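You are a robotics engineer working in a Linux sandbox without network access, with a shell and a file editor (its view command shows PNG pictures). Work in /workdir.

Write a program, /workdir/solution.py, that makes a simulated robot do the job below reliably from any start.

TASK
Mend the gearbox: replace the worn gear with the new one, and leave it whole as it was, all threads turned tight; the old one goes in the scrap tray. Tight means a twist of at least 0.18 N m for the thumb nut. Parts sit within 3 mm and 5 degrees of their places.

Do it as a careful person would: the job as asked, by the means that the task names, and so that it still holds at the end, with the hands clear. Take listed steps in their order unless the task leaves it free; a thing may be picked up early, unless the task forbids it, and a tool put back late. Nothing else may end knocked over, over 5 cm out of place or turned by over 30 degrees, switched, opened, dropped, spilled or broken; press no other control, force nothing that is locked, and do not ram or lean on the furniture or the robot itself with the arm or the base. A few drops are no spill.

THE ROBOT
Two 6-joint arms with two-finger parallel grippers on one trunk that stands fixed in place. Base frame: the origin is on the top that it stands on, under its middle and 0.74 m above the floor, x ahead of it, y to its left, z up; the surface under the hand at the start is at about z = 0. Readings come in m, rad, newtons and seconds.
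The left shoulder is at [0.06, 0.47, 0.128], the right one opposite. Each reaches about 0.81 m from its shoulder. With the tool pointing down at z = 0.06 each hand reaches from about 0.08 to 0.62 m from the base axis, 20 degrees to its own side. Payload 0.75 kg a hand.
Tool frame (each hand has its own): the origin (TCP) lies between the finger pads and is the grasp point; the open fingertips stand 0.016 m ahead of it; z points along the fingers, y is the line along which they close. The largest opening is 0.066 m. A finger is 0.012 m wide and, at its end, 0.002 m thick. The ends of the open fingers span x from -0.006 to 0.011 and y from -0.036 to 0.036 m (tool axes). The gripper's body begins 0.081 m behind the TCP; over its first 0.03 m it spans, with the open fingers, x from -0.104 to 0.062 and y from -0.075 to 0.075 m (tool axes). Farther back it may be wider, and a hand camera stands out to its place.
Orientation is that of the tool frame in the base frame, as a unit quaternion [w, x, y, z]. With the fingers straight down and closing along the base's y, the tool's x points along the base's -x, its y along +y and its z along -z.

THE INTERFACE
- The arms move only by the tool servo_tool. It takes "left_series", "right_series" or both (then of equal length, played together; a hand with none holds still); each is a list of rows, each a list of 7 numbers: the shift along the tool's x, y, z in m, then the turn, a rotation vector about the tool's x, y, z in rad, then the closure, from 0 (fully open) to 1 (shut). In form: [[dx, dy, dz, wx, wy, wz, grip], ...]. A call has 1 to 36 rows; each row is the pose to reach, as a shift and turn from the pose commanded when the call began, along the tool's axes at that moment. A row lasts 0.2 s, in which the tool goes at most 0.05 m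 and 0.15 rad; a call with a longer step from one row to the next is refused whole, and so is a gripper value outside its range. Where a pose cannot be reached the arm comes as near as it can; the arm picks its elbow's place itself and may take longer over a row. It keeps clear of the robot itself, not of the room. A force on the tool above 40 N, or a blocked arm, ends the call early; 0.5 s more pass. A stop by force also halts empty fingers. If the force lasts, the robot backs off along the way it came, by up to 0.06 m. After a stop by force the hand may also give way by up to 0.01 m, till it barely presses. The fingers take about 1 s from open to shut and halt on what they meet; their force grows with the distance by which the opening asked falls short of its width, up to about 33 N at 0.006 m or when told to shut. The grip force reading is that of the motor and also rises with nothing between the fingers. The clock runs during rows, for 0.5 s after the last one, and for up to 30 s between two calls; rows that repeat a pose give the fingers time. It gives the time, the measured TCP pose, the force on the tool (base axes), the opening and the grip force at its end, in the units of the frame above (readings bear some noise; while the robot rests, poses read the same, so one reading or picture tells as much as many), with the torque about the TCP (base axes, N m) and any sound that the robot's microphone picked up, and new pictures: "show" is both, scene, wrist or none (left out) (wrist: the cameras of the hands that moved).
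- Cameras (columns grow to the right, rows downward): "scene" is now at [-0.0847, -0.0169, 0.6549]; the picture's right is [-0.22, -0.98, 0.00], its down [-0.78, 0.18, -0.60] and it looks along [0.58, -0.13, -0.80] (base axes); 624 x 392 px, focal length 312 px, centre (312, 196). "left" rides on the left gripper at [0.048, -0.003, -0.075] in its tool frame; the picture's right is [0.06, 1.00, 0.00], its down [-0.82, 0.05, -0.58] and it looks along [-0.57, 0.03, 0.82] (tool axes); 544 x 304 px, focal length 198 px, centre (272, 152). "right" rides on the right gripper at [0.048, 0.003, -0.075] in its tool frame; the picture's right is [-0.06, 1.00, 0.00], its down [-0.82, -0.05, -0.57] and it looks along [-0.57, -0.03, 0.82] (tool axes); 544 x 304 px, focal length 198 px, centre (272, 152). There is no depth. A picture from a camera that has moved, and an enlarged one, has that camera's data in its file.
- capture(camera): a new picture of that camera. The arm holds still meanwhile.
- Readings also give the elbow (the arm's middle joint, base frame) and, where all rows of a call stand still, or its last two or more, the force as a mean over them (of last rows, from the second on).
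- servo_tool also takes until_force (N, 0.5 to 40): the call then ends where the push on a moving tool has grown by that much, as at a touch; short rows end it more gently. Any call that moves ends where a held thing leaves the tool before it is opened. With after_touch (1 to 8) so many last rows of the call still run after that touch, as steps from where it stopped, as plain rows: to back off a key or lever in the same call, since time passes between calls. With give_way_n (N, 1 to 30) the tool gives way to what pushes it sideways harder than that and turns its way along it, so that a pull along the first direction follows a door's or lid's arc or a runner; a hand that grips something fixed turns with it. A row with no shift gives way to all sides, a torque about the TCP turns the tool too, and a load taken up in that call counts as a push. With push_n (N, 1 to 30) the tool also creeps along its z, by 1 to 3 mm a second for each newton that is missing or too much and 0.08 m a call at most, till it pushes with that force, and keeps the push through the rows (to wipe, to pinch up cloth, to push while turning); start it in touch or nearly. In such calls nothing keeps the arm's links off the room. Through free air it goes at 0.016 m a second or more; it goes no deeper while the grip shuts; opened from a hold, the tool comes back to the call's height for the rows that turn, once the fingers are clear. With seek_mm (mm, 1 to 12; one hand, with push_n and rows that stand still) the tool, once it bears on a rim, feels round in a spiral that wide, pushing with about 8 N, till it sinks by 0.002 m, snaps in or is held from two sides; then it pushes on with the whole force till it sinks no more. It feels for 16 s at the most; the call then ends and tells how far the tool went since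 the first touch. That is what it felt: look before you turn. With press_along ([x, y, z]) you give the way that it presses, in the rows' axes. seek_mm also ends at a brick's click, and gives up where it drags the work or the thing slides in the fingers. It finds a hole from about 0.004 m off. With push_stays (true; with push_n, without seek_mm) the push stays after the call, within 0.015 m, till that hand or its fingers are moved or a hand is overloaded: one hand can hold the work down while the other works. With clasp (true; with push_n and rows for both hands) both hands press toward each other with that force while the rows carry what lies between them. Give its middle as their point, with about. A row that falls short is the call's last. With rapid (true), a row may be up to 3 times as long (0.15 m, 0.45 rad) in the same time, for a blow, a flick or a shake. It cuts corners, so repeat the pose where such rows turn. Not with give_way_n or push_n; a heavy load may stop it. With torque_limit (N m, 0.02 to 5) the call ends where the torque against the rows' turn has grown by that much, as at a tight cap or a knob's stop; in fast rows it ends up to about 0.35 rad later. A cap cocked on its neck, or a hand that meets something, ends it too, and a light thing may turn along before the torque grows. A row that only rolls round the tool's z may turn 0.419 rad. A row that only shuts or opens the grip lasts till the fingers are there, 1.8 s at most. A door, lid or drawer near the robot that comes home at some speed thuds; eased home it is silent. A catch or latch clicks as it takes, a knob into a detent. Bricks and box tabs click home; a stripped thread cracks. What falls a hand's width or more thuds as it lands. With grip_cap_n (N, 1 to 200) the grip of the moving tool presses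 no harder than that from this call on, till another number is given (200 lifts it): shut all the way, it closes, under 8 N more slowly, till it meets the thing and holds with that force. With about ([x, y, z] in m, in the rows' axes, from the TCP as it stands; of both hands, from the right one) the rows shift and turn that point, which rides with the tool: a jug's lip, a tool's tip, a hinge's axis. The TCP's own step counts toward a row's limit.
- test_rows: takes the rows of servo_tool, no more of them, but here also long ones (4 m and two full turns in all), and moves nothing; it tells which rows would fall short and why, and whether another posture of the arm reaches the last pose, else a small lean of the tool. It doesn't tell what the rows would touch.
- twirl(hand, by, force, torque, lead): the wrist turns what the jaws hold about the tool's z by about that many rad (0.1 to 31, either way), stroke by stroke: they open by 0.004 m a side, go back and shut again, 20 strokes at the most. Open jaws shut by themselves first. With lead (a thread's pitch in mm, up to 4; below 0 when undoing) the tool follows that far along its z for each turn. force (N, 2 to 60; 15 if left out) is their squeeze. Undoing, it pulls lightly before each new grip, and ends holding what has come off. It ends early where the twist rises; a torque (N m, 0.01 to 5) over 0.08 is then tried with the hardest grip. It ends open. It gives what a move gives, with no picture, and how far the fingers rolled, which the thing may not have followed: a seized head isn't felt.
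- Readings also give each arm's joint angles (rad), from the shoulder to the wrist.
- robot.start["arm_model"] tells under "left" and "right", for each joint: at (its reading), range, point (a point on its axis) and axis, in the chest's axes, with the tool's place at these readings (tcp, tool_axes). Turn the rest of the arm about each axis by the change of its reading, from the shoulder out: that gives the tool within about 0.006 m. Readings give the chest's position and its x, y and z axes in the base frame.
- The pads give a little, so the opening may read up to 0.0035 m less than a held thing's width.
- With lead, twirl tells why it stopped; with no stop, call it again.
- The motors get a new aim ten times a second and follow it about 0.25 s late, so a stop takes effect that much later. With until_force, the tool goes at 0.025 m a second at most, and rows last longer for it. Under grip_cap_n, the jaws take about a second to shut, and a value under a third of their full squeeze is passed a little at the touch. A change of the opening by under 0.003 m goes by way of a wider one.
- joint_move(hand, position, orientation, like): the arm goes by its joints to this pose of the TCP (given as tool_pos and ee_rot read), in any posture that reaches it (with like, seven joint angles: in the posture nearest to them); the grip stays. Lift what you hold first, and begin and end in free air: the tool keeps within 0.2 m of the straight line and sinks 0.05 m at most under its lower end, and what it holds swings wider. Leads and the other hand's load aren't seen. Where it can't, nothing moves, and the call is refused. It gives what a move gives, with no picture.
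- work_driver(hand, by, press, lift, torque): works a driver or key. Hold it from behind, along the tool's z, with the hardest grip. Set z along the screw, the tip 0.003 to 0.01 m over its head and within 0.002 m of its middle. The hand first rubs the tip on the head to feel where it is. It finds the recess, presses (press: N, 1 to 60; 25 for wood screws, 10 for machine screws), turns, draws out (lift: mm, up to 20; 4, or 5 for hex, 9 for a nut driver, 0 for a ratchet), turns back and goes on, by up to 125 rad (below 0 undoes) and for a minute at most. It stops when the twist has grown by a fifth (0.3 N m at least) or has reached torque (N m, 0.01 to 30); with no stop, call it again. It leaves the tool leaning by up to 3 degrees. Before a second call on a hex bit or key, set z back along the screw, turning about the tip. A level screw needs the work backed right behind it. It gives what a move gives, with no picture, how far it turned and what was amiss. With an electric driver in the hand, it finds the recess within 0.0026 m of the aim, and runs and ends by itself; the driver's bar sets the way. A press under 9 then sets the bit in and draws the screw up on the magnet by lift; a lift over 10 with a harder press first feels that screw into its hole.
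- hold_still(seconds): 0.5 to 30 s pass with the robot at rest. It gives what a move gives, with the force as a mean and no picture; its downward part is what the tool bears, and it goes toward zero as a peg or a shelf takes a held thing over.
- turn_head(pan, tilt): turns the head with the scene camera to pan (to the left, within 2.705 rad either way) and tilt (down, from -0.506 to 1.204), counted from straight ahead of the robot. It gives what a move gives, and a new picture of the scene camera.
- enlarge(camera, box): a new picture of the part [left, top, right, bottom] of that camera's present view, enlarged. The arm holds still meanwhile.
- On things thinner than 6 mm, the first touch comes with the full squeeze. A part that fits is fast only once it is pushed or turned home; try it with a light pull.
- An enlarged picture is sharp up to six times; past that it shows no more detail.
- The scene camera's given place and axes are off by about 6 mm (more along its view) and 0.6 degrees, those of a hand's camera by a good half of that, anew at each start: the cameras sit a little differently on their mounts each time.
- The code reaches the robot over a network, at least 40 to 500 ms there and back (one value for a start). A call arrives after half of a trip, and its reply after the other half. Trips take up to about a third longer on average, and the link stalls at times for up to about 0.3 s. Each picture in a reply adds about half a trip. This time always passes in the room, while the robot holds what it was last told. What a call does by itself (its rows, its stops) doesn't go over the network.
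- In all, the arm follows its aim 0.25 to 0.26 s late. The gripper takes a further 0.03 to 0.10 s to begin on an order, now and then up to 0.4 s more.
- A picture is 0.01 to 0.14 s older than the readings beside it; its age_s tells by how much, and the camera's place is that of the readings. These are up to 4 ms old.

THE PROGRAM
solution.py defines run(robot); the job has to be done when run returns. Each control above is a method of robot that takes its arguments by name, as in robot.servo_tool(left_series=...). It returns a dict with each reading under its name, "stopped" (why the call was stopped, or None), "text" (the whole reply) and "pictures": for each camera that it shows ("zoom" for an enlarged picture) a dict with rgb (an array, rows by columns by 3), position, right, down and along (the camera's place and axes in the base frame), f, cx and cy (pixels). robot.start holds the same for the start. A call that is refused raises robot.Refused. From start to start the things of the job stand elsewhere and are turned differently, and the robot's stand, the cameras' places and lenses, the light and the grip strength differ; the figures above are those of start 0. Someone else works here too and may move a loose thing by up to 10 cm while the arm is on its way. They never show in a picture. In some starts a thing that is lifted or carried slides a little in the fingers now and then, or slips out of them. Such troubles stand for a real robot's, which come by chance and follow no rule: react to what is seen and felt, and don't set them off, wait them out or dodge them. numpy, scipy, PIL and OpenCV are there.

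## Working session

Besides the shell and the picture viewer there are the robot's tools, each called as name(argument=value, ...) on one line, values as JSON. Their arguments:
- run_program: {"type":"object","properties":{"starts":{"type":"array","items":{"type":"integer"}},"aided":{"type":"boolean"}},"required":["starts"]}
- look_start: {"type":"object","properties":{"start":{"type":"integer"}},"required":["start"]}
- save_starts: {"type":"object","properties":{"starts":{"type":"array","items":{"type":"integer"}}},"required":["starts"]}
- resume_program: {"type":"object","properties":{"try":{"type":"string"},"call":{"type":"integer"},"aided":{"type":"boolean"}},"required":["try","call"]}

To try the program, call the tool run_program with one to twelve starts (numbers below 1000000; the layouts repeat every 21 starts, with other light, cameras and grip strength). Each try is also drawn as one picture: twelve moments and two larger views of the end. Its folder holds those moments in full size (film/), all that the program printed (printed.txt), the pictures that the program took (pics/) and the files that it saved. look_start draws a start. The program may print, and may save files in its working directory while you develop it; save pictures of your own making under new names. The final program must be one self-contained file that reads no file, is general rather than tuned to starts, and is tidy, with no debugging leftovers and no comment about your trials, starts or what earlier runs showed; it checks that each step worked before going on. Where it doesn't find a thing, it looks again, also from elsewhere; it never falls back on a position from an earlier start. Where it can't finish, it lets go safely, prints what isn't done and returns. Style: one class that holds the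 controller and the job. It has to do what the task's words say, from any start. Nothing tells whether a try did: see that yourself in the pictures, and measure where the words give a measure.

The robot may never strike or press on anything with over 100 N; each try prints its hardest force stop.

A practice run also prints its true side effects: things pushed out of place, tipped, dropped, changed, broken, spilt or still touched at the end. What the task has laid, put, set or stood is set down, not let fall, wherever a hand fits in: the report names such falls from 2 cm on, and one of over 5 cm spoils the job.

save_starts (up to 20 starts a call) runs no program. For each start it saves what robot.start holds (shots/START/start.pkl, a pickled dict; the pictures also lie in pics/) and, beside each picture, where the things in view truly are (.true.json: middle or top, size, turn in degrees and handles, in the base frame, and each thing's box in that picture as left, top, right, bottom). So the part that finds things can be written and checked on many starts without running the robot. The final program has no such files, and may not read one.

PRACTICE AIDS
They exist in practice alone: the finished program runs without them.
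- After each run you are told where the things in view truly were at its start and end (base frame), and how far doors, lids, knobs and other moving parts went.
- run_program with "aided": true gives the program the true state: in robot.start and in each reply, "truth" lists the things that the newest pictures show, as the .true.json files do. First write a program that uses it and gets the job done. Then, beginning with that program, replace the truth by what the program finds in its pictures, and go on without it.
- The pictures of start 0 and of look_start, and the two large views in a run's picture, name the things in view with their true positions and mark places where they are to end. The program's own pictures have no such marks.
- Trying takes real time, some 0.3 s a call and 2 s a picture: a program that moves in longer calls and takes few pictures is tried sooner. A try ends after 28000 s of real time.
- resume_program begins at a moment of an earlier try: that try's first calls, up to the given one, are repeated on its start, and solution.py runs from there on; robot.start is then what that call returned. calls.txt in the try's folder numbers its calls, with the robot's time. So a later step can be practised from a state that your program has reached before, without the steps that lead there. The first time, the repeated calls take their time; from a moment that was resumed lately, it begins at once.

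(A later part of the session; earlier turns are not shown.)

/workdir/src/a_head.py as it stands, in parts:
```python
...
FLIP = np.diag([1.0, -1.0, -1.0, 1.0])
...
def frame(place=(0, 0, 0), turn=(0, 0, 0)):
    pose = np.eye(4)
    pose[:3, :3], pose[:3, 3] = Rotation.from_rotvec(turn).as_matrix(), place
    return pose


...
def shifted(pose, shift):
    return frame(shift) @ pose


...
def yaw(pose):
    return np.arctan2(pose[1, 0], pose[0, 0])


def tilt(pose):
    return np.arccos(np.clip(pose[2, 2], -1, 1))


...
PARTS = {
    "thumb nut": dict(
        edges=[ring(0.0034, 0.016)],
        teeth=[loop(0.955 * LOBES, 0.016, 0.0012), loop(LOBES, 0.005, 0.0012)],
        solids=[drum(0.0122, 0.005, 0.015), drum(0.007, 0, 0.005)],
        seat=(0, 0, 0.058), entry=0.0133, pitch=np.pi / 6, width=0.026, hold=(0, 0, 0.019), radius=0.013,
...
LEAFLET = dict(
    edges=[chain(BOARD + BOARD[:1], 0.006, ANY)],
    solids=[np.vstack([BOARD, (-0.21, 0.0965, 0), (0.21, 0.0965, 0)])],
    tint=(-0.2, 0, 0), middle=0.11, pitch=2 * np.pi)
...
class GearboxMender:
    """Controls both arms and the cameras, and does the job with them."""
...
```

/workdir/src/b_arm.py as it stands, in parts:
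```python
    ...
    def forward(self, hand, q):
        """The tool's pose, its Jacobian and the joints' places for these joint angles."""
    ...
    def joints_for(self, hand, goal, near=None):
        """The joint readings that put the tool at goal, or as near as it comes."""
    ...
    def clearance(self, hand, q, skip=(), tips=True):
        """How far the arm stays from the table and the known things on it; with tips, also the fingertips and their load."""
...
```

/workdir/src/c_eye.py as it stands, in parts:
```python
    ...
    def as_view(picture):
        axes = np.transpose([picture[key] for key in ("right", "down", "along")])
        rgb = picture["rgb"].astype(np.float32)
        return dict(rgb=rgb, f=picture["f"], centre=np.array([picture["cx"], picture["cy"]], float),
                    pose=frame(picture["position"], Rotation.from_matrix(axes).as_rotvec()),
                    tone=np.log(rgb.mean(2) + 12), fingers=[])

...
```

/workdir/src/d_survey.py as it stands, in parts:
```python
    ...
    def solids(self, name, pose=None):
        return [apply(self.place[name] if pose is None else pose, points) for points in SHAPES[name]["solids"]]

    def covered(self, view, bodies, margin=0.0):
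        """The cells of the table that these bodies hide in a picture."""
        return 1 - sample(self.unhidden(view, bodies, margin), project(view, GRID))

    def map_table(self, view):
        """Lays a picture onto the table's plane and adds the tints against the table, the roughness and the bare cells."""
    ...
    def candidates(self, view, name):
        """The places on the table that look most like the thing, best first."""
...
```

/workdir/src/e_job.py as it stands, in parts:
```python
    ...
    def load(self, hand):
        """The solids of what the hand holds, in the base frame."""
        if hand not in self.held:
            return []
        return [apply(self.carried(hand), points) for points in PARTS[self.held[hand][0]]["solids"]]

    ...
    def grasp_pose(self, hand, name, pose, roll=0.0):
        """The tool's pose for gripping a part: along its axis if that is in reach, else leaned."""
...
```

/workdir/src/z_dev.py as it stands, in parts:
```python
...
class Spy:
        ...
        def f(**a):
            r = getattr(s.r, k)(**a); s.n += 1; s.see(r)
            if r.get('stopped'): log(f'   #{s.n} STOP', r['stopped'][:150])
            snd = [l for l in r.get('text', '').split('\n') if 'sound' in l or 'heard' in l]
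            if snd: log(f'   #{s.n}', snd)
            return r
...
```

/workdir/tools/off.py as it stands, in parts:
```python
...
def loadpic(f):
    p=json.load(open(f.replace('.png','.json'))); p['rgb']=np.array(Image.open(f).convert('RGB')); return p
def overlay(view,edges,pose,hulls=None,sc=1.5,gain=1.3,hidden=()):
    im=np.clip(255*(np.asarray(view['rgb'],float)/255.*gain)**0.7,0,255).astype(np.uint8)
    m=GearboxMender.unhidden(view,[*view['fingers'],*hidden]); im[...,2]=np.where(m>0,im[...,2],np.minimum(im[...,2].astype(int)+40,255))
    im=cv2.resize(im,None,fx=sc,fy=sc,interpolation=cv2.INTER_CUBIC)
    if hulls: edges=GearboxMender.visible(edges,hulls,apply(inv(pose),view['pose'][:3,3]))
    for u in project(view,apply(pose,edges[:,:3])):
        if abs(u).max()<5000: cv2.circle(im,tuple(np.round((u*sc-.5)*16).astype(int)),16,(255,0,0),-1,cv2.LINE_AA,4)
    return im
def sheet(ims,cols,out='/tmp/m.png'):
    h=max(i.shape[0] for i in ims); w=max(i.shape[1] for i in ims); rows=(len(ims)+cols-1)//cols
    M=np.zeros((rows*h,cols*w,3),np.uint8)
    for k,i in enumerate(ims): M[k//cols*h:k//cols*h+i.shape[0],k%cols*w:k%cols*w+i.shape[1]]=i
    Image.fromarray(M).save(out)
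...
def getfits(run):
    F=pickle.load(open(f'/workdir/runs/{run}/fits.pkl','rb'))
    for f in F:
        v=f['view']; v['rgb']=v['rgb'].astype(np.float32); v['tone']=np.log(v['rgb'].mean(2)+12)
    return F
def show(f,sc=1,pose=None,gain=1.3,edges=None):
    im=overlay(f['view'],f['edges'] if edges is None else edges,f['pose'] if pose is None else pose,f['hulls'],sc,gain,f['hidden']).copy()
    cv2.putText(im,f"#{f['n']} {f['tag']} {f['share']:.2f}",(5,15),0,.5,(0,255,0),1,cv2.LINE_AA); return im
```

```bash
cd /workdir; awk '/STEP put_in thumb nut/{f=1} /STEP screw_on/{f=0} f' runs/025_start34/log.txt | grep -v "truth [dgbwp]" | cut -c1-170; ls runs/025_start34 runs/025_start34/pics | head -80 | tr '\n' ' '
```

```text
#279 t408 STEP put_in thumb nut
#280 t410    route left 26 top 105 to [390.38 124.76  69.  ]
#282 t412    fit thumb nut [ 0.44 -0.33 -0.23] [ 0.13 -0.8   0.07] 0.8
#282 t412    route left 1000 top 74 to [397.61 117.91  38.77]
#284 t415    fit thumb nut [-0.04  0.38  0.52] [-0.05 -0.3  -0.1 ] 0.76
#286 t418    settle 2 [ 0.66 -0.28  0.58] [0.18 0.35 0.56]
#287 t418    fit thumb nut [-0.   -0.05  0.46] [-0.15 -0.34 -0.09] 0.76
#287 t418    settle 0 [ 0.6  -0.25  0.12] [-0.17  0.21  0.65]
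#290 t421    fit thumb nut held [-0.68 -0.08 -0.72] [0.31 0.58 0.38] 0.87
#290 t421    grasp thumb nut [ 0.04  0.1  19.88] axis [0.53 0.08] gap 0.0242
#290 t421    route left 29 top 121 to [350.77  18.13 105.25]
   #291 STOP stopped in row 10 (left hand): the held thing left the tool; the commanded pose is now the measured one
#291 t425 TROUBLE RuntimeError('the left arm was stopped on its way')
      truth thumb nut [0.399, 0.117, 0.008] 91.0 0
#292 t426 STEP put_in thumb nut
#292 t426    route left 20 top 113 to [322.94  47.19 105.37]
#294 t427    fit housing [-0.37 -0.2  -0.12] [ 0.24 -0.54  0.07] 0.77
#294 t427    fit thumb nut [ 0.23 -0.44 -9.16] [0.03 0.04 0.2 ] 0.1
#294 t427    route left 35 top 240 to [390.1  408.81 240.  ]
#297 t433    identify scene thumb nut [ 120.73 -171.16] [ 103.07 -153.46   -1.64] 5 tilt 0 0.23
#298 t433    identify scene thumb nut [ 240.87 -220.39] [ 226.05 -208.86   -1.19] -2 tilt 0 0.2
#299 t433    identify scene thumb nut [ 209.36 -196.76] [ 216.69 -202.83    0.44] -2 tilt 0 0.19
#300 t433    identify scene thumb nut [ 189.66 -182.97] [ 187.69 -179.96   -0.48] 12 tilt 0 0.2
#302 t433    identify scene thumb nut [ 240.8  -216.91] [ 231.21 -210.56   -0.84] -7 tilt 0 0.26
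#303 t433    identify scene thumb nut [ 207.32 -193.28] [ 229.63 -210.22    2.52] 15 tilt 0 0.27
#304 t433    identify scene thumb nut [ 112.79 -161.77] [  96.97 -152.54   -0.54] 3 tilt 0 0.34
#305 t433    identify scene thumb nut [ 187.62 -179.5 ] [ 186.27 -176.68   -0.23] 13 tilt 0 0.25
#307 t433    identify scene thumb nut [ 120.64 -174.7 ] [  94.37 -157.59   -2.2 ] 13 tilt 0 0.27
#308 t433    identify scene thumb nut [ 240.78 -220.  ] [ 230.8  -224.15   -1.23] -6 tilt 0 0.24
#309 t433    identify scene thumb nut [ 207.3  -196.37] [ 207.32 -198.19    0.05] -2 tilt 0 0.13
#310 t433    identify scene thumb nut [ 102.92 -158.95] [  94.3  -154.9    -0.51] -8 tilt 0 0.28
#310 t433    route left 126 top 240 to [338.78 182.96 220.  ]
#313 t469    identify left thumb nut [396.81 121.38] [396.17 122.38  -1.69] 15 tilt 0 0.76
#314 t472    route left 38 top 212 to [389.74 129.45  67.38]
#316 t475    fit thumb nut [-0.76 -1.01  1.51] [0.52 0.08 0.04] 0.79
#316 t475    route left 1000 top 66 to [396.13 120.94  38.82]
#318 t477    fit thumb nut [-0.31  0.02  0.7 ] [0.49 0.15 0.16] 0.68
#321 t481    settle 3 [-0.22  0.07  0.88] [-0.5  -0.12  0.18]
#322 t481    fit thumb nut [ 0.14 -0.17 -0.36] [-0.18 -0.15  0.01] 0.79
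#322 t481    settle 0 [-0.36  0.18  1.24] [-0.36  0.07  0.16]
#325 t485    fit thumb nut held [ 0.01  0.15 -0.  ] [-0.43  0.17 -0.15] 0.9
#325 t485    grasp thumb nut [-1.03  0.12 20.41] axis [0.2  0.02] gap 0.0243
#325 t485    route left 29 top 122 to [350.31  18.64 105.75]
#327 t488    fit thumb nut held [ 0.01 -0.08 -0.16] [-0.22  0.07 -0.21] 0.95
#327 t488    grasp thumb nut [-1.13  0.06 20.57] axis [0.36 0.19] gap 0.0243
#328 t488    fit housing [ 0.36 -0.01  0.63] [ 0.01 -0.   -0.01] 0.95
#332 t492    settle 4 [ 0.13  0.68 -0.66] [0.23 0.39 0.25]
#333 t492    fit thumb nut held [-0.02  0.05  0.04] [ 0.19  0.11 -0.21] 0.97
#333 t492    grasp thumb nut [-1.04  0.07 20.52] axis [0.15 0.19] gap 0.0243
#334 t492    fit housing [ 0.38 -0.12  0.05] [ 0.01 -0.   -0.14] 1.0
#335 t495    at thumb nut [0.13 0.14 5.99] [   1.55   -1.22 -120.15] F [-4.2, 3.6, 2.2] T [-0.18, -0.04, 0.04]
#336 t496    at thumb nut [0.12 0.1  6.03] [   1.52   -1.36 -120.25] F [-2.8, 2.8, 8.4] T [0.02, 0.08, 0.05]
#339 t499    route left 26 top 121 to [323.08  47.68 106.02]
#341 t500    fit housing [-1.06  0.39 -0.57] [ 0.1  -0.31  0.11] 0.84
#341 t500    fit thumb nut [ 0.38  0.08 -2.08] [ 0.03  0.14 -0.47] 0.83
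#341 t500    seen thumb nut [0.35 0.09 5.92] [ 0.03  0.14 -0.47]
      truth thumb nut [0.354, 0.015, 0.072] 98.0 0
runs/025_start34: calls.txt film film.png fits.pkl log.txt pics printed.txt solution.py state_bring_into_reach.pkl state_put_back.pkl state_put_incover.pkl state_put_indoublegear.pkl state_put_innewgear.pkl state_put_inthumbnut.pkl state_scrap.pkl state_screw_on.pkl state_survey.pkl state_take_outcover.pkl state_take_outdoublegear.pkl state_take_outthumbnut.pkl state_take_outworngear.pkl state_unscrew.pkl  runs/025_start34/pics: 000_left.json 000_left.png 000_right.json 000_right.png 000_scene.json 000_scene.png 005_zoom.json 005_zoom.png 010_zoom.json 010_zoom.png 011_scene.json 011_scene.png 012_zoom.json 012_zoom.png 013_zoom.json 013_zoom.png 015_zoom.json 015_zoom.png 017_zoom.json 017_zoom.png 018_zoom.json 018_zoom.png 020_zoom.json 020_zoom.png 023_zoom.json 023_zoom.png 026_zoom.json 026_zoom.png 029_zoom.json 029_zoom.png 037_zoom.json 037_zoom.png 049_zoom.json 049_zoom.png 074_zoom.json 074_zoom.png 100_zoom.json 100_zoom.png 105_zoom.json 105_zoom.png 107_zoom.json 107_zoom.png 110_zoom.json 110_zoom.png 114_zoom.json 114_zoom.png 115_scene.json 115_scene.png 117_zoom.json 117_zoom.png 125_zoom.json 125_zoom.png 127_zoom.json 127_zoom.png 134_zoom.json 
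```

```bash
cd /workdir; cat tools/off.py; cat tools/sv.py; cat tools/sf.py; ls shots | tr '\n' ' '; ls runs | tr '\n' ' '
```

```text
"""offline helpers: loads the sources, fake robot"""
import sys,pickle,json,glob,time
from PIL import Image
exec(''.join(open(f).read() for f in sorted(glob.glob('/workdir/src/[a-y]_*.py'))))
np.set_printoptions(precision=4,suppress=True,linewidth=200)
class Fake:
    def __init__(s,start): s.start=start
def loadpic(f):
    p=json.load(open(f.replace('.png','.json'))); p['rgb']=np.array(Image.open(f).convert('RGB')); return p
def overlay(view,edges,pose,hulls=None,sc=1.5,gain=1.3,hidden=()):
    im=np.clip(255*(np.asarray(view['rgb'],float)/255.*gain)**0.7,0,255).astype(np.uint8)
    m=GearboxMender.unhidden(view,[*view['fingers'],*hidden]); im[...,2]=np.where(m>0,im[...,2],np.minimum(im[...,2].astype(int)+40,255))
    im=cv2.resize(im,None,fx=sc,fy=sc,interpolation=cv2.INTER_CUBIC)
    if hulls: edges=GearboxMender.visible(edges,hulls,apply(inv(pose),view['pose'][:3,3]))
    for u in project(view,apply(pose,edges[:,:3])):
        if abs(u).max()<5000: cv2.circle(im,tuple(np.round((u*sc-.5)*16).astype(int)),16,(255,0,0),-1,cv2.LINE_AA,4)
    return im
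def sheet(ims,cols,out='/tmp/m.png'):
    h=max(i.shape[0] for i in ims); w=max(i.shape[1] for i in ims); rows=(len(ims)+cols-1)//cols
    M=np.zeros((rows*h,cols*w,3),np.uint8)
    for k,i in enumerate(ims): M[k//cols*h:k//cols*h+i.shape[0],k%cols*w:k%cols*w+i.shape[1]]=i
    Image.fromarray(M).save(out)
def bundle(obs,groups,names,fixed=(),rounds=3,span=.0007,verbose=True):
    """obs: list of [view, pose, hulls, hidden]; groups: list of edge arrays. Solves outward and z offsets per group."""
    K=len(groups); par=np.zeros((K,2)); M=GearboxMender
    base=np.vstack([np.c_[g,np.full(len(g),k)] for k,g in enumerate(groups)])
    for rnd in range(rounds):
        A=np.zeros((2*K,2*K)); b=np.zeros(2*K); parts=[]; cnt=np.zeros((K,2)); rs=[[] for _ in range(K)]
        e=base.copy(); out=np.cross(e[:,3:6],UP); gi=e[:,7].astype(int); e[:,:3]+=out*par[gi,:1]+UP*par[gi,1:]
        for o in obs:
            v,T,hs,hid=o; mask=M.unhidden(v,[*v['fingers'],*hid]); s=M.visible(e,hs,apply(inv(T),v['pose'][:3,3]))
            if len(o)>4: pass
            s=s[sample(mask,project(v,apply(T,s[:,:3]))[None])[0]>.99]
            sc=v['f']/norm(T[:3,3]-v['pose'][:3,3]); reach=max(3,round(span*sc)); px,n,J=M.imaged(v,s[:,:7],T)
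            r=M.edge_offsets(v,s[:,:7],px,n,reach,int(np.clip(.0014*sc,2,12))); g=s[:,7].astype(int); ok=np.isfinite(r)
            np.add.at(cnt[:,0],g,1); np.add.at(cnt[:,1],g[ok&(np.abs(np.nan_to_num(r))<max(.8,.0002*sc))],1)
            r,J,s,g=r[ok],J[ok],s[ok],g[ok]; B=np.zeros((len(r),2*K))
            for k in range(K): rs[k]+=list(r[g==k]/sc*1e3)
            B[np.arange(len(r)),2*g]=(J[:,:3]*(np.cross(s[:,3:6],UP)@T[:3,:3].T)).sum(1); B[np.arange(len(r)),2*g+1]=J[:,:3]@T[:3,2]
            soft=max(.6,.25*reach); w=.3/(soft*(1+(r/soft)**2))**2; C=inv((J.T*w)@J+np.diag([1/.01**2]*3+[1/.1**2]*3)); JB=(J.T*w)@B; Jr=(J.T*w)@r
            A+=(B.T*w)@B-JB.T@C@JB; b+=(B.T*w)@r-JB.T@C@Jr; parts.append((C,JB,Jr))
        sig=np.array([[1e-6 if n+'.'+c in fixed else 4e-4 for c in 'nz'] for n in names]).ravel()
        d=np.linalg.solve(A+np.diag(1/sig**2),b-par.ravel()/sig**2); par+=d.reshape(K,2)
        for o,(C,JB,Jr) in zip(obs,parts): o[1]=moved(o[1],C@(Jr-JB@d))
    sd=np.sqrt(np.diag(inv(A+np.diag(1/sig**2)))).reshape(K,2)
    for k,n in enumerate(names): print(f'{n:10s} out {par[k,0]*1e3:6.2f} z {par[k,1]*1e3:6.2f}  sd {sd[k,0]*1e3:.2f} {sd[k,1]*1e3:.2f} seen {int(cnt[k,0])} share {cnt[k,1]/max(cnt[k,0],1):.2f} mad {np.median(np.abs(rs[k])) if rs[k] else 0:.2f}')
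    return par
def getfits(run):
    F=pickle.load(open(f'/workdir/runs/{run}/fits.pkl','rb'))
    for f in F:
        v=f['view']; v['rgb']=v['rgb'].astype(np.float32); v['tone']=np.log(v['rgb'].mean(2)+12)
    return F
def show(f,sc=1,pose=None,gain=1.3,edges=None):
    im=overlay(f['view'],f['edges'] if edges is None else edges,f['pose'] if pose is None else pose,f['hulls'],sc,gain,f['hidden']).copy()
    cv2.putText(im,f"#{f['n']} {f['tag']} {f['share']:.2f}",(5,15),0,.5,(0,255,0),1,cv2.LINE_AA); return im
exec(open('/workdir/tools/off.py').read())
TN={'gearbox':'thumb nut','tray':'scrap tray','cup':'paper cup','leaflet':'leaflet','new gear':'gear'}
def truth_of(n):
    T=json.load(open(glob.glob(f'/workdir/shots/{n}/pics/*scene.true.json')[0])) if glob.glob(f'/workdir/shots/{n}/pics/*scene.true.json') else None
    return T
class Off(GearboxMender):
    def look(s,camera,points=None):
        v=s.lenses[camera]
        if points is None: return v
        for k in ('gear','zoom'):
            if k in s.P:
                w=s.as_view(s.P[k]); u=project(w,points)
                if k=='gear' and abs(u.mean(0)-(312,196)).max()<110 and np.ptp(u[:,0])<400: s.last=w; return w
                if k=='zoom' and u.min()>0 and (u<(624,392)).all(): v=w
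        size=np.array(v['tone'].shape[::-1]); px=np.clip(project(v,points),0,size)
        k=np.clip((np.ptp(px,axis=0)/size).max(),1/3,1); half=size/2*k; mid=np.clip((px.min(0)+px.max(0))/2,half,size-half)
        o=mid-half; A=np.array([[1/k,0,(-o[0]+.5)/k-.5],[0,1/k,(-o[1]+.5)/k-.5]])
        rgb=cv2.warpAffine(v['rgb'],A,tuple(size),flags=cv2.INTER_CUBIC).clip(0,255)
        s.last=dict(v,rgb=rgb,tone=np.log(rgb.mean(2)+12),f=v['f']/k,centre=(v['centre']-o)/k); return s.last
    def identify(s,*a):
        r=super().identify(*a); s.tries.append((r[1],r[0],s.last)); return r
def cases():
    for f in sorted(glob.glob('/workdir/runs/01[78]_*/scene.pkl')):
        D=pickle.load(open(f,'rb')); m=Off(Fake(D['start'])); m.lenses['scene']=m.as_view(D['P']['mid']); m.P=D['P']
        yield f.split('start')[1].split('/')[0],m,D
exec(open('/workdir/tools/off.py').read())
# usage: sf.py cols scale run:call[:k] ...
ims=[];C={}
for a in sys.argv[3:]:
    run,n,*k=a.split(':'); F=C.setdefault(run,None) or getfits(run); C[run]=F
    ims.append(show([f for f in F if f['n']==int(n)][int(k[0]) if k else -1],float(sys.argv[2])))
sheet(ims,int(sys.argv[1]))
0 1 10 11 12 13 14 15 17 18 19 2 3 5 6 8 9 002_start1 003_start0 004_start0 005_start8 006_start0 007_start0 008_start0 008_start101 008_start202 009_start0 010_start0 011_start0 012_start0 012_start101 012_start202 013_start0 013_start202 014_start0 015_start0 015_start101 016_start0 016_start101 017_start22 017_start23 017_start26 017_start27 017_start39 018_start26 018_start30 018_start34 018_start35 018_start36 018_start38 018_start60 019_start0 019_start22 020_start22 021_start0 021_start101 022_start0 022_start101 023_start0 023_start101 024_start0 024_start101 025_start0 025_start34 
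```

```bash
cd /workdir; cat > /tmp/a.py <<'E'
exec(open('/workdir/tools/off.py').read())
m=GearboxMender.__new__(GearboxMender); m.__dict__.update(pickle.load(open('runs/025_start34/state_survey.pkl','rb')))
v=m.lenses['scene']; t=m.map_table(v)
ims=[overlay(v,np.vstack(LEAFLET['edges']),m.place['leaflet'],None,1.0)]
ims.append(np.dstack([t['bare']*255,t['top']*120,np.clip(t['rough']*1000,0,255)]).astype(np.uint8))
m.place={'trunk':frame()}
print([c[:2] for c in m.candidates(t,'leaflet')])
ims.append(np.clip(128+t['tint']*100,0,255).astype(np.uint8))
ims.append(np.array(Image.open('runs/025_start34/pics/012_zoom.png').convert('RGB')))
sheet(ims,2)
E
python /tmp/a.py; head -20 runs/025_start34/calls.txt | cut -c1-200
```

```text
[array([-0.0633, -0.176 ]), array([ 0.1663, -0.2326]), array([ 0.2661, -0.4621]), array([ 0.2844, -0.028 ])]
1 0.9 s servo_tool
2 5.0 s servo_tool
3 5.7 s servo_tool
4 5.8 s enlarge
5 8.6 s servo_tool
6 11.6 s servo_tool
7 12.4 s servo_tool
8 12.4 s enlarge
9 13.9 s turn_head
10 14.3 s enlarge
11 21.7 s enlarge
12 32.0 s enlarge
13 35.9 s enlarge
14 38.0 s enlarge
15 39.1 s enlarge
16 45.9 s servo_tool
17 46.0 s enlarge
18 47.6 s servo_tool
19 49.0 s servo_tool
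20 49.1 s enlarge
```

View /tmp/m.png

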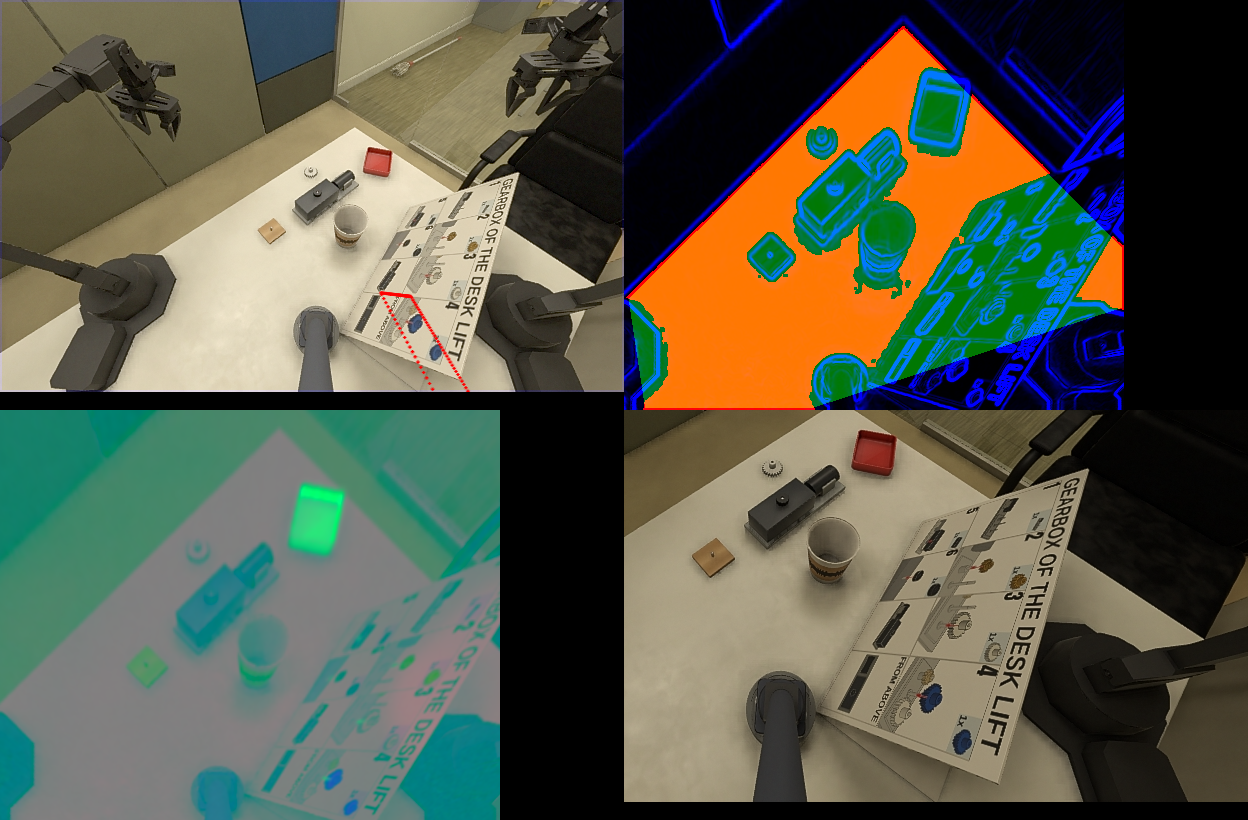

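```bash
cd /workdir; cat > /tmp/a.py <<'E'
exec(open('/workdir/tools/off.py').read())
m=GearboxMender.__new__(GearboxMender); m.__dict__.update(pickle.load(open('runs/025_start0/state_scrap.pkl','rb')))
for k,v in m.place.items(): print(k,v[:3,3],np.degrees(yaw(v)))
print(m.arms['right']['error'], m.arms['left']['error'])
g=m.grasp_pose('right','worn gear',frame((.1268,.0343,-.012)))
q=m.joints_for('right',g); print(q, np.degrees(tilt(g@FLIP)), m.arms['right']['limits'])
for n in list(m.place):
    print(n, m.clearance('right',q,[k for k in m.place if k!=n],False))
print(m.forward('right',q)[2])
F=getfits('025_start0')
sheet([show(f) for f in F if f['n'] in (357,359,368,379)],2)
E
python /tmp/a.py; sed -n 355,380p runs/025_start0/calls.txt | tr '\n' ' '
```

```text
trunk [0. 0. 0.] 0.0
leaflet [ 0.2113 -0.2213 -0.005 ] 136.24991830025607
block [ 0.2967  0.1786 -0.0033] 45.16564143193496
housing [0.3895 0.0515 0.0001] 136.30365946133188
new gear [0.365  0.0749 0.0181] 144.49940376591977
double gear [0.3895 0.0515 0.0181] 136.54364872748474
cover [0.3895 0.0515 0.0121] 136.30365946133188
thumb nut [0.3896 0.0515 0.0581] 146.09472360145534
cup [ 0.2832 -0.0352  0.001 ] -0.0004258710015545726
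tray [ 0.5469 -0.129   0.    ] 117.08255905377958
[0. 0. 0. 0. 0. 0. 0. 0. 0.] [ 0.0009 -0.0037  0.0036 -0.0024 -0.0073 -0.003  -0.0003  0.0004 -0.0003]
[ 1.4392  0.6639  1.2842 -0.      1.1943 -0.0007] 0.0 [[-3.0543 -1.8151  0.0349 -3.0543 -1.8326 -3.0543]
 [ 3.0543  1.2217  3.1067  3.0543  2.1991  3.0543]]
trunk 0.04499994724869405
leaflet 0.012122341016184118
block 0.04499994724869405
housing 0.04499994724869405
new gear 0.04499994724869405
double gear 0.04499994724869405
cover 0.04499994724869405
thumb nut 0.04499994724869405
cup 0.04499994724869405
tray 0.04499994724869405
[[ 0.06   -0.4699  0.0797]
 [ 0.06   -0.4699  0.1277]
 [ 0.0904 -0.2402  0.3273]
 [ 0.1148 -0.0558  0.2536]
 [ 0.1271  0.0364  0.2168]
 [ 0.1271  0.0363  0.112 ]]
355 564.1 s servo_tool 356 565.2 s servo_tool 357 565.3 s enlarge 358 568.0 s servo_tool 359 568.1 s enlarge 360 569.7 s servo_tool 361 570.7 s servo_tool 362 571.6 s servo_tool 363 572.6 s servo_tool 364 573.6 s servo_tool 365 574.6 s servo_tool 366 575.5 s servo_tool 367 576.5 s servo_tool 368 576.6 s enlarge 369 577.7 s servo_tool 370 578.7 s servo_tool 371 579.7 s servo_tool 372 580.6 s servo_tool 373 581.6 s servo_tool 374 582.6 s servo_tool 375 583.6 s servo_tool 376 584.5 s servo_tool 377 586.7 s servo_tool 378 588.5 s servo_tool 379 588.6 s enlarge 380 596.8 s servo_tool 
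```

View /tmp/m.png

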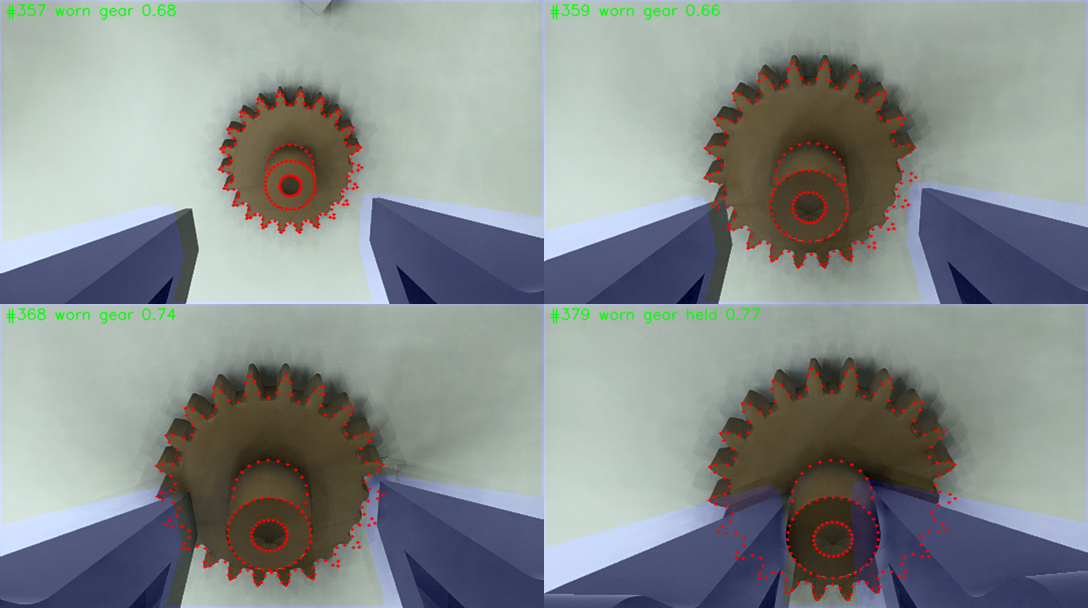

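```bash
cd /workdir; head -12 runs/025_start0/log.txt | cut -c1-150; cat > /tmp/a.py <<'E'
exec(open('/workdir/tools/off.py').read())
ims=[]
for r in ('025_start0','025_start34'):
    F=getfits(r)
    for n in (4,8):
        c=[f for f in F if f['n']==n]; ims.append(show(max(c,key=lambda f:f['share']),1.15,gain=2.5))
sheet(ims,2)
E
python /tmp/a.py
```

```text
#0 t0 STEP survey
#1 t1    route left 126 top 240 to [390.   408.99 240.  ]
#4 t6    fit  [-6.25  4.05  5.68] [ 0.01 -0.05 -0.16] 0.92
#5 t8    route right 126 top 340 to [ 390.   -408.81  340.  ]
#8 t13    fit  [ 5.88 -1.54 -5.79] [-0.01  0.09 -0.05] 0.58
#8 t13    fit  [2.16 1.16 3.47] [-0.06  0.1   0.02] 0.57
#8 t13    fit  [ 5.76 -1.69 -5.19] [ 0.04  0.05 -0.03] 0.47
#10 t13    identify scene leaflet [ 245.33 -260.52] [ 201.78 -220.02   -5.02] 136 tilt 1 0.8
#11 t13    identify scene gearbox [387.27  43.41] [381.84  52.71  -4.13] 135 tilt 2 0.71
#12 t13    identify scene tray [ 524.67 -127.14] [ 527.23 -127.14   -0.21] 117 tilt 2 0.71
#13 t13    identify scene block [282.31 177.3 ] [287.15 179.84  -3.29] 45 tilt 1 0.97
#14 t13    identify scene cup [249.34 -31.4 ] [273.66 -34.01   1.  ] 0 tilt 0 0.5
```

View /tmp/m.png

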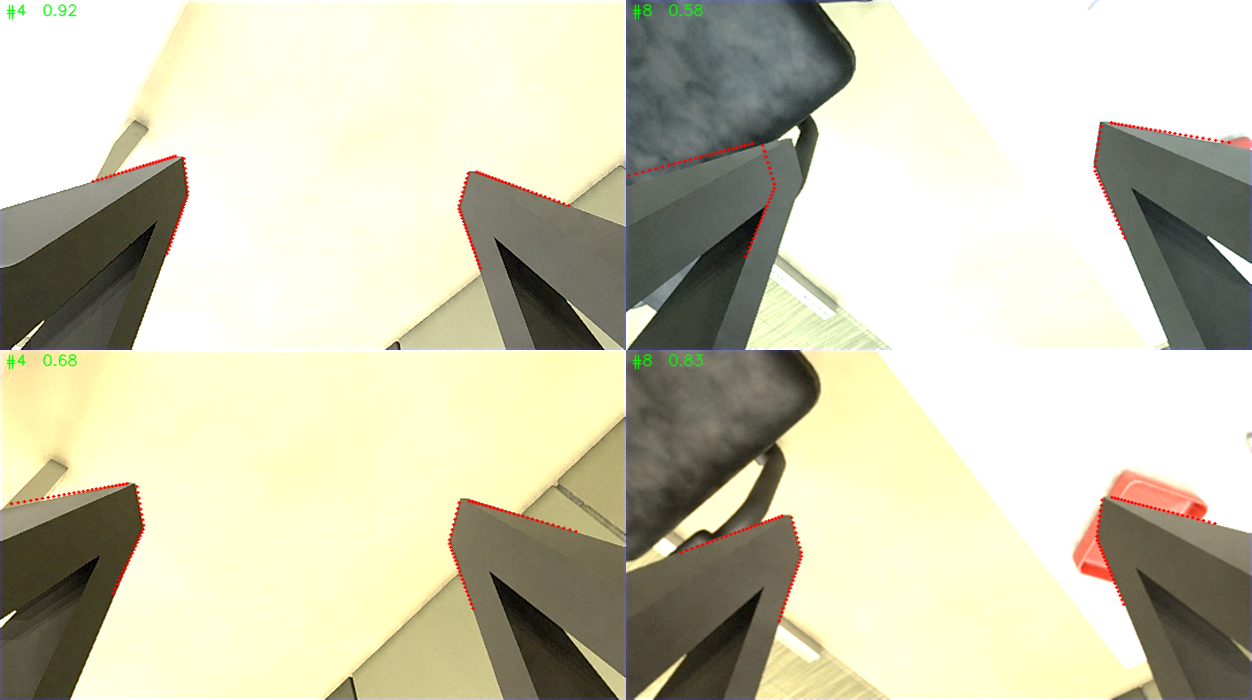

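```bash
cd /workdir; ls runs/025_start*/pics/*_scene.png runs/019_start*/pics/*_scene.png | tr '\n' ' '; cat > /tmp/a.py <<'E'
exec(open('/workdir/tools/off.py').read())
for r in ('025_start0','025_start34'):
    m=GearboxMender.__new__(GearboxMender); m.__dict__.update(pickle.load(open(f'runs/{r}/state_take_outworngear.pkl','rb')))
    P=dict(m.place); P['new gear']=pickle.load(open(f'runs/{r}/state_survey.pkl','rb'))['place']['new gear']
    for f in sorted(glob.glob(f'runs/{r}/pics/*_scene.png'))[1:]:
        v=m.as_view(loadpic(f)); v['pose']=shifted(v['pose'],m.scene_shift); t=m.map_table(v); out=[]
        for n in PARTS:
            c=m.covered(v,m.solids(n,P[n]))-m.covered(v,[]); c=cv2.erode(c,np.ones((5,5)))>.5
            if c.sum() and t['bare'][c].mean()<.1: out.append(f"{n} {np.median(t['tint'][c],0).round(2)} sd {t['tint'][c].std(0).round(2)}")
        print(r,f[-13:-10]); print('   '+'\n   '.join(out))
E
python /tmp/a.py
```

```text
runs/019_start0/pics/000_scene.png runs/019_start0/pics/011_scene.png runs/019_start0/pics/108_scene.png runs/019_start0/pics/122_scene.png runs/019_start0/pics/143_scene.png runs/019_start0/pics/165_scene.png runs/019_start0/pics/183_scene.png runs/019_start22/pics/000_scene.png runs/019_start22/pics/011_scene.png runs/019_start22/pics/128_scene.png runs/019_start22/pics/149_scene.png runs/019_start22/pics/176_scene.png runs/019_start22/pics/202_scene.png runs/019_start22/pics/224_scene.png runs/025_start0/pics/000_scene.png runs/025_start0/pics/011_scene.png runs/025_start0/pics/112_scene.png runs/025_start0/pics/131_scene.png runs/025_start0/pics/155_scene.png runs/025_start0/pics/159_scene.png runs/025_start0/pics/172_scene.png runs/025_start0/pics/221_scene.png runs/025_start0/pics/391_scene.png runs/025_start34/pics/000_scene.png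 runs/025_start34/pics/011_scene.png runs/025_start34/pics/115_scene.png runs/025_start34/pics/139_scene.png runs/025_start34/pics/162_scene.png runs/025_start34/pics/199_scene.png runs/025_start34/pics/335_scene.png runs/025_start34/pics/340_scene.png runs/025_start34/pics/345_scene.png runs/025_start34/pics/463_scene.png 025_start0 011
   new gear [-0.17 -0.    0.02] sd [0.17 0.   0.01]
025_start0 112
   new gear [-0.05 -0.    0.03] sd [0.17 0.   0.01]
025_start0 131
   thumb nut [-1.2  -0.02  0.03] sd [0.14 0.01 0.02]
   new gear [-0.05 -0.01  0.03] sd [0.16 0.   0.01]
025_start0 155
   thumb nut [-1.25 -0.02  0.03] sd [0.15 0.01 0.02]
   cover [-0.95 -0.03  0.08] sd [0.22 0.02 0.04]
   new gear [-0.06 -0.    0.02] sd [0.16 0.   0.01]
025_start0 159
   thumb nut [-1.25 -0.02  0.03] sd [0.15 0.01 0.02]
   cover [-0.95 -0.03  0.08] sd [0.22 0.02 0.04]
   double gear [-0.7  -0.24  0.48] sd [0.17 0.09 0.08]
   new gear [-0.15 -0.    0.02] sd [0.17 0.   0.01]
025_start0 172
   thumb nut [-1.8  0.   0. ] sd [0.09 0.02 0.02]
   cover [-0.95 -0.03  0.08] sd [0.22 0.02 0.04]
   double gear [-0.78 -0.3   0.52] sd [0.11 0.09 0.08]
   new gear [-0.07 -0.    0.02] sd [0.17 0.   0.01]
025_start0 221
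   thumb nut [-1.25 -0.03  0.03] sd [0.14 0.01 0.02]
   cover [-0.96 -0.03  0.08] sd [0.22 0.02 0.04]
   worn gear [-0.93  0.21 -0.26] sd [0.22 0.07 0.09]
025_start0 391
   worn gear [-0.93  0.2  -0.26] sd [0.22 0.07 0.09]
025_start34 011
   new gear [-0.21  0.    0.  ] sd [0.18 0.01 0.03]
025_start34 115
   new gear [-2.12  0.   -0.  ] sd [0.22 0.03 0.04]
025_start34 139
   thumb nut [-1.18  0.01 -0.03] sd [0.35 0.01 0.03]
   new gear [-1.46 -0.02  0.05] sd [0.52 0.03 0.04]
025_start34 162
   thumb nut [-1.18  0.01 -0.02] sd [0.36 0.01 0.03]
   cover [-0.88 -0.02  0.08] sd [0.29 0.02 0.05]
   new gear [-1.65  0.02 -0.03] sd [0.57 0.03 0.05]
025_start34 199
   thumb nut [-1.12  0.    0.02] sd [0.32 0.01 0.02]
   cover [-0.85 -0.03  0.08] sd [0.3  0.02 0.05]
   double gear [-0.56 -0.24  0.48] sd [0.17 0.09 0.14]
   new gear [-2.28  0.    0.04] sd [0.1  0.02 0.03]
025_start34 335
   thumb nut [-1.    0.01 -0.02] sd [0.43 0.01 0.02]
   worn gear [-0.88  0.2  -0.25] sd [0.3  0.08 0.1 ]
025_start34 340
   thumb nut [-0.83  0.   -0.02] sd [0.48 0.01 0.03]
   worn gear [-0.88  0.21 -0.28] sd [0.28 0.07 0.1 ]
025_start34 345
   thumb nut [-1.07  0.01 -0.03] sd [0.44 0.01 0.03]
   worn gear [-0.87  0.21 -0.28] sd [0.26 0.07 0.1 ]
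025_start34 463
   worn gear [-0.89  0.2  -0.26] sd [0.29 0.07 0.1 ]
```

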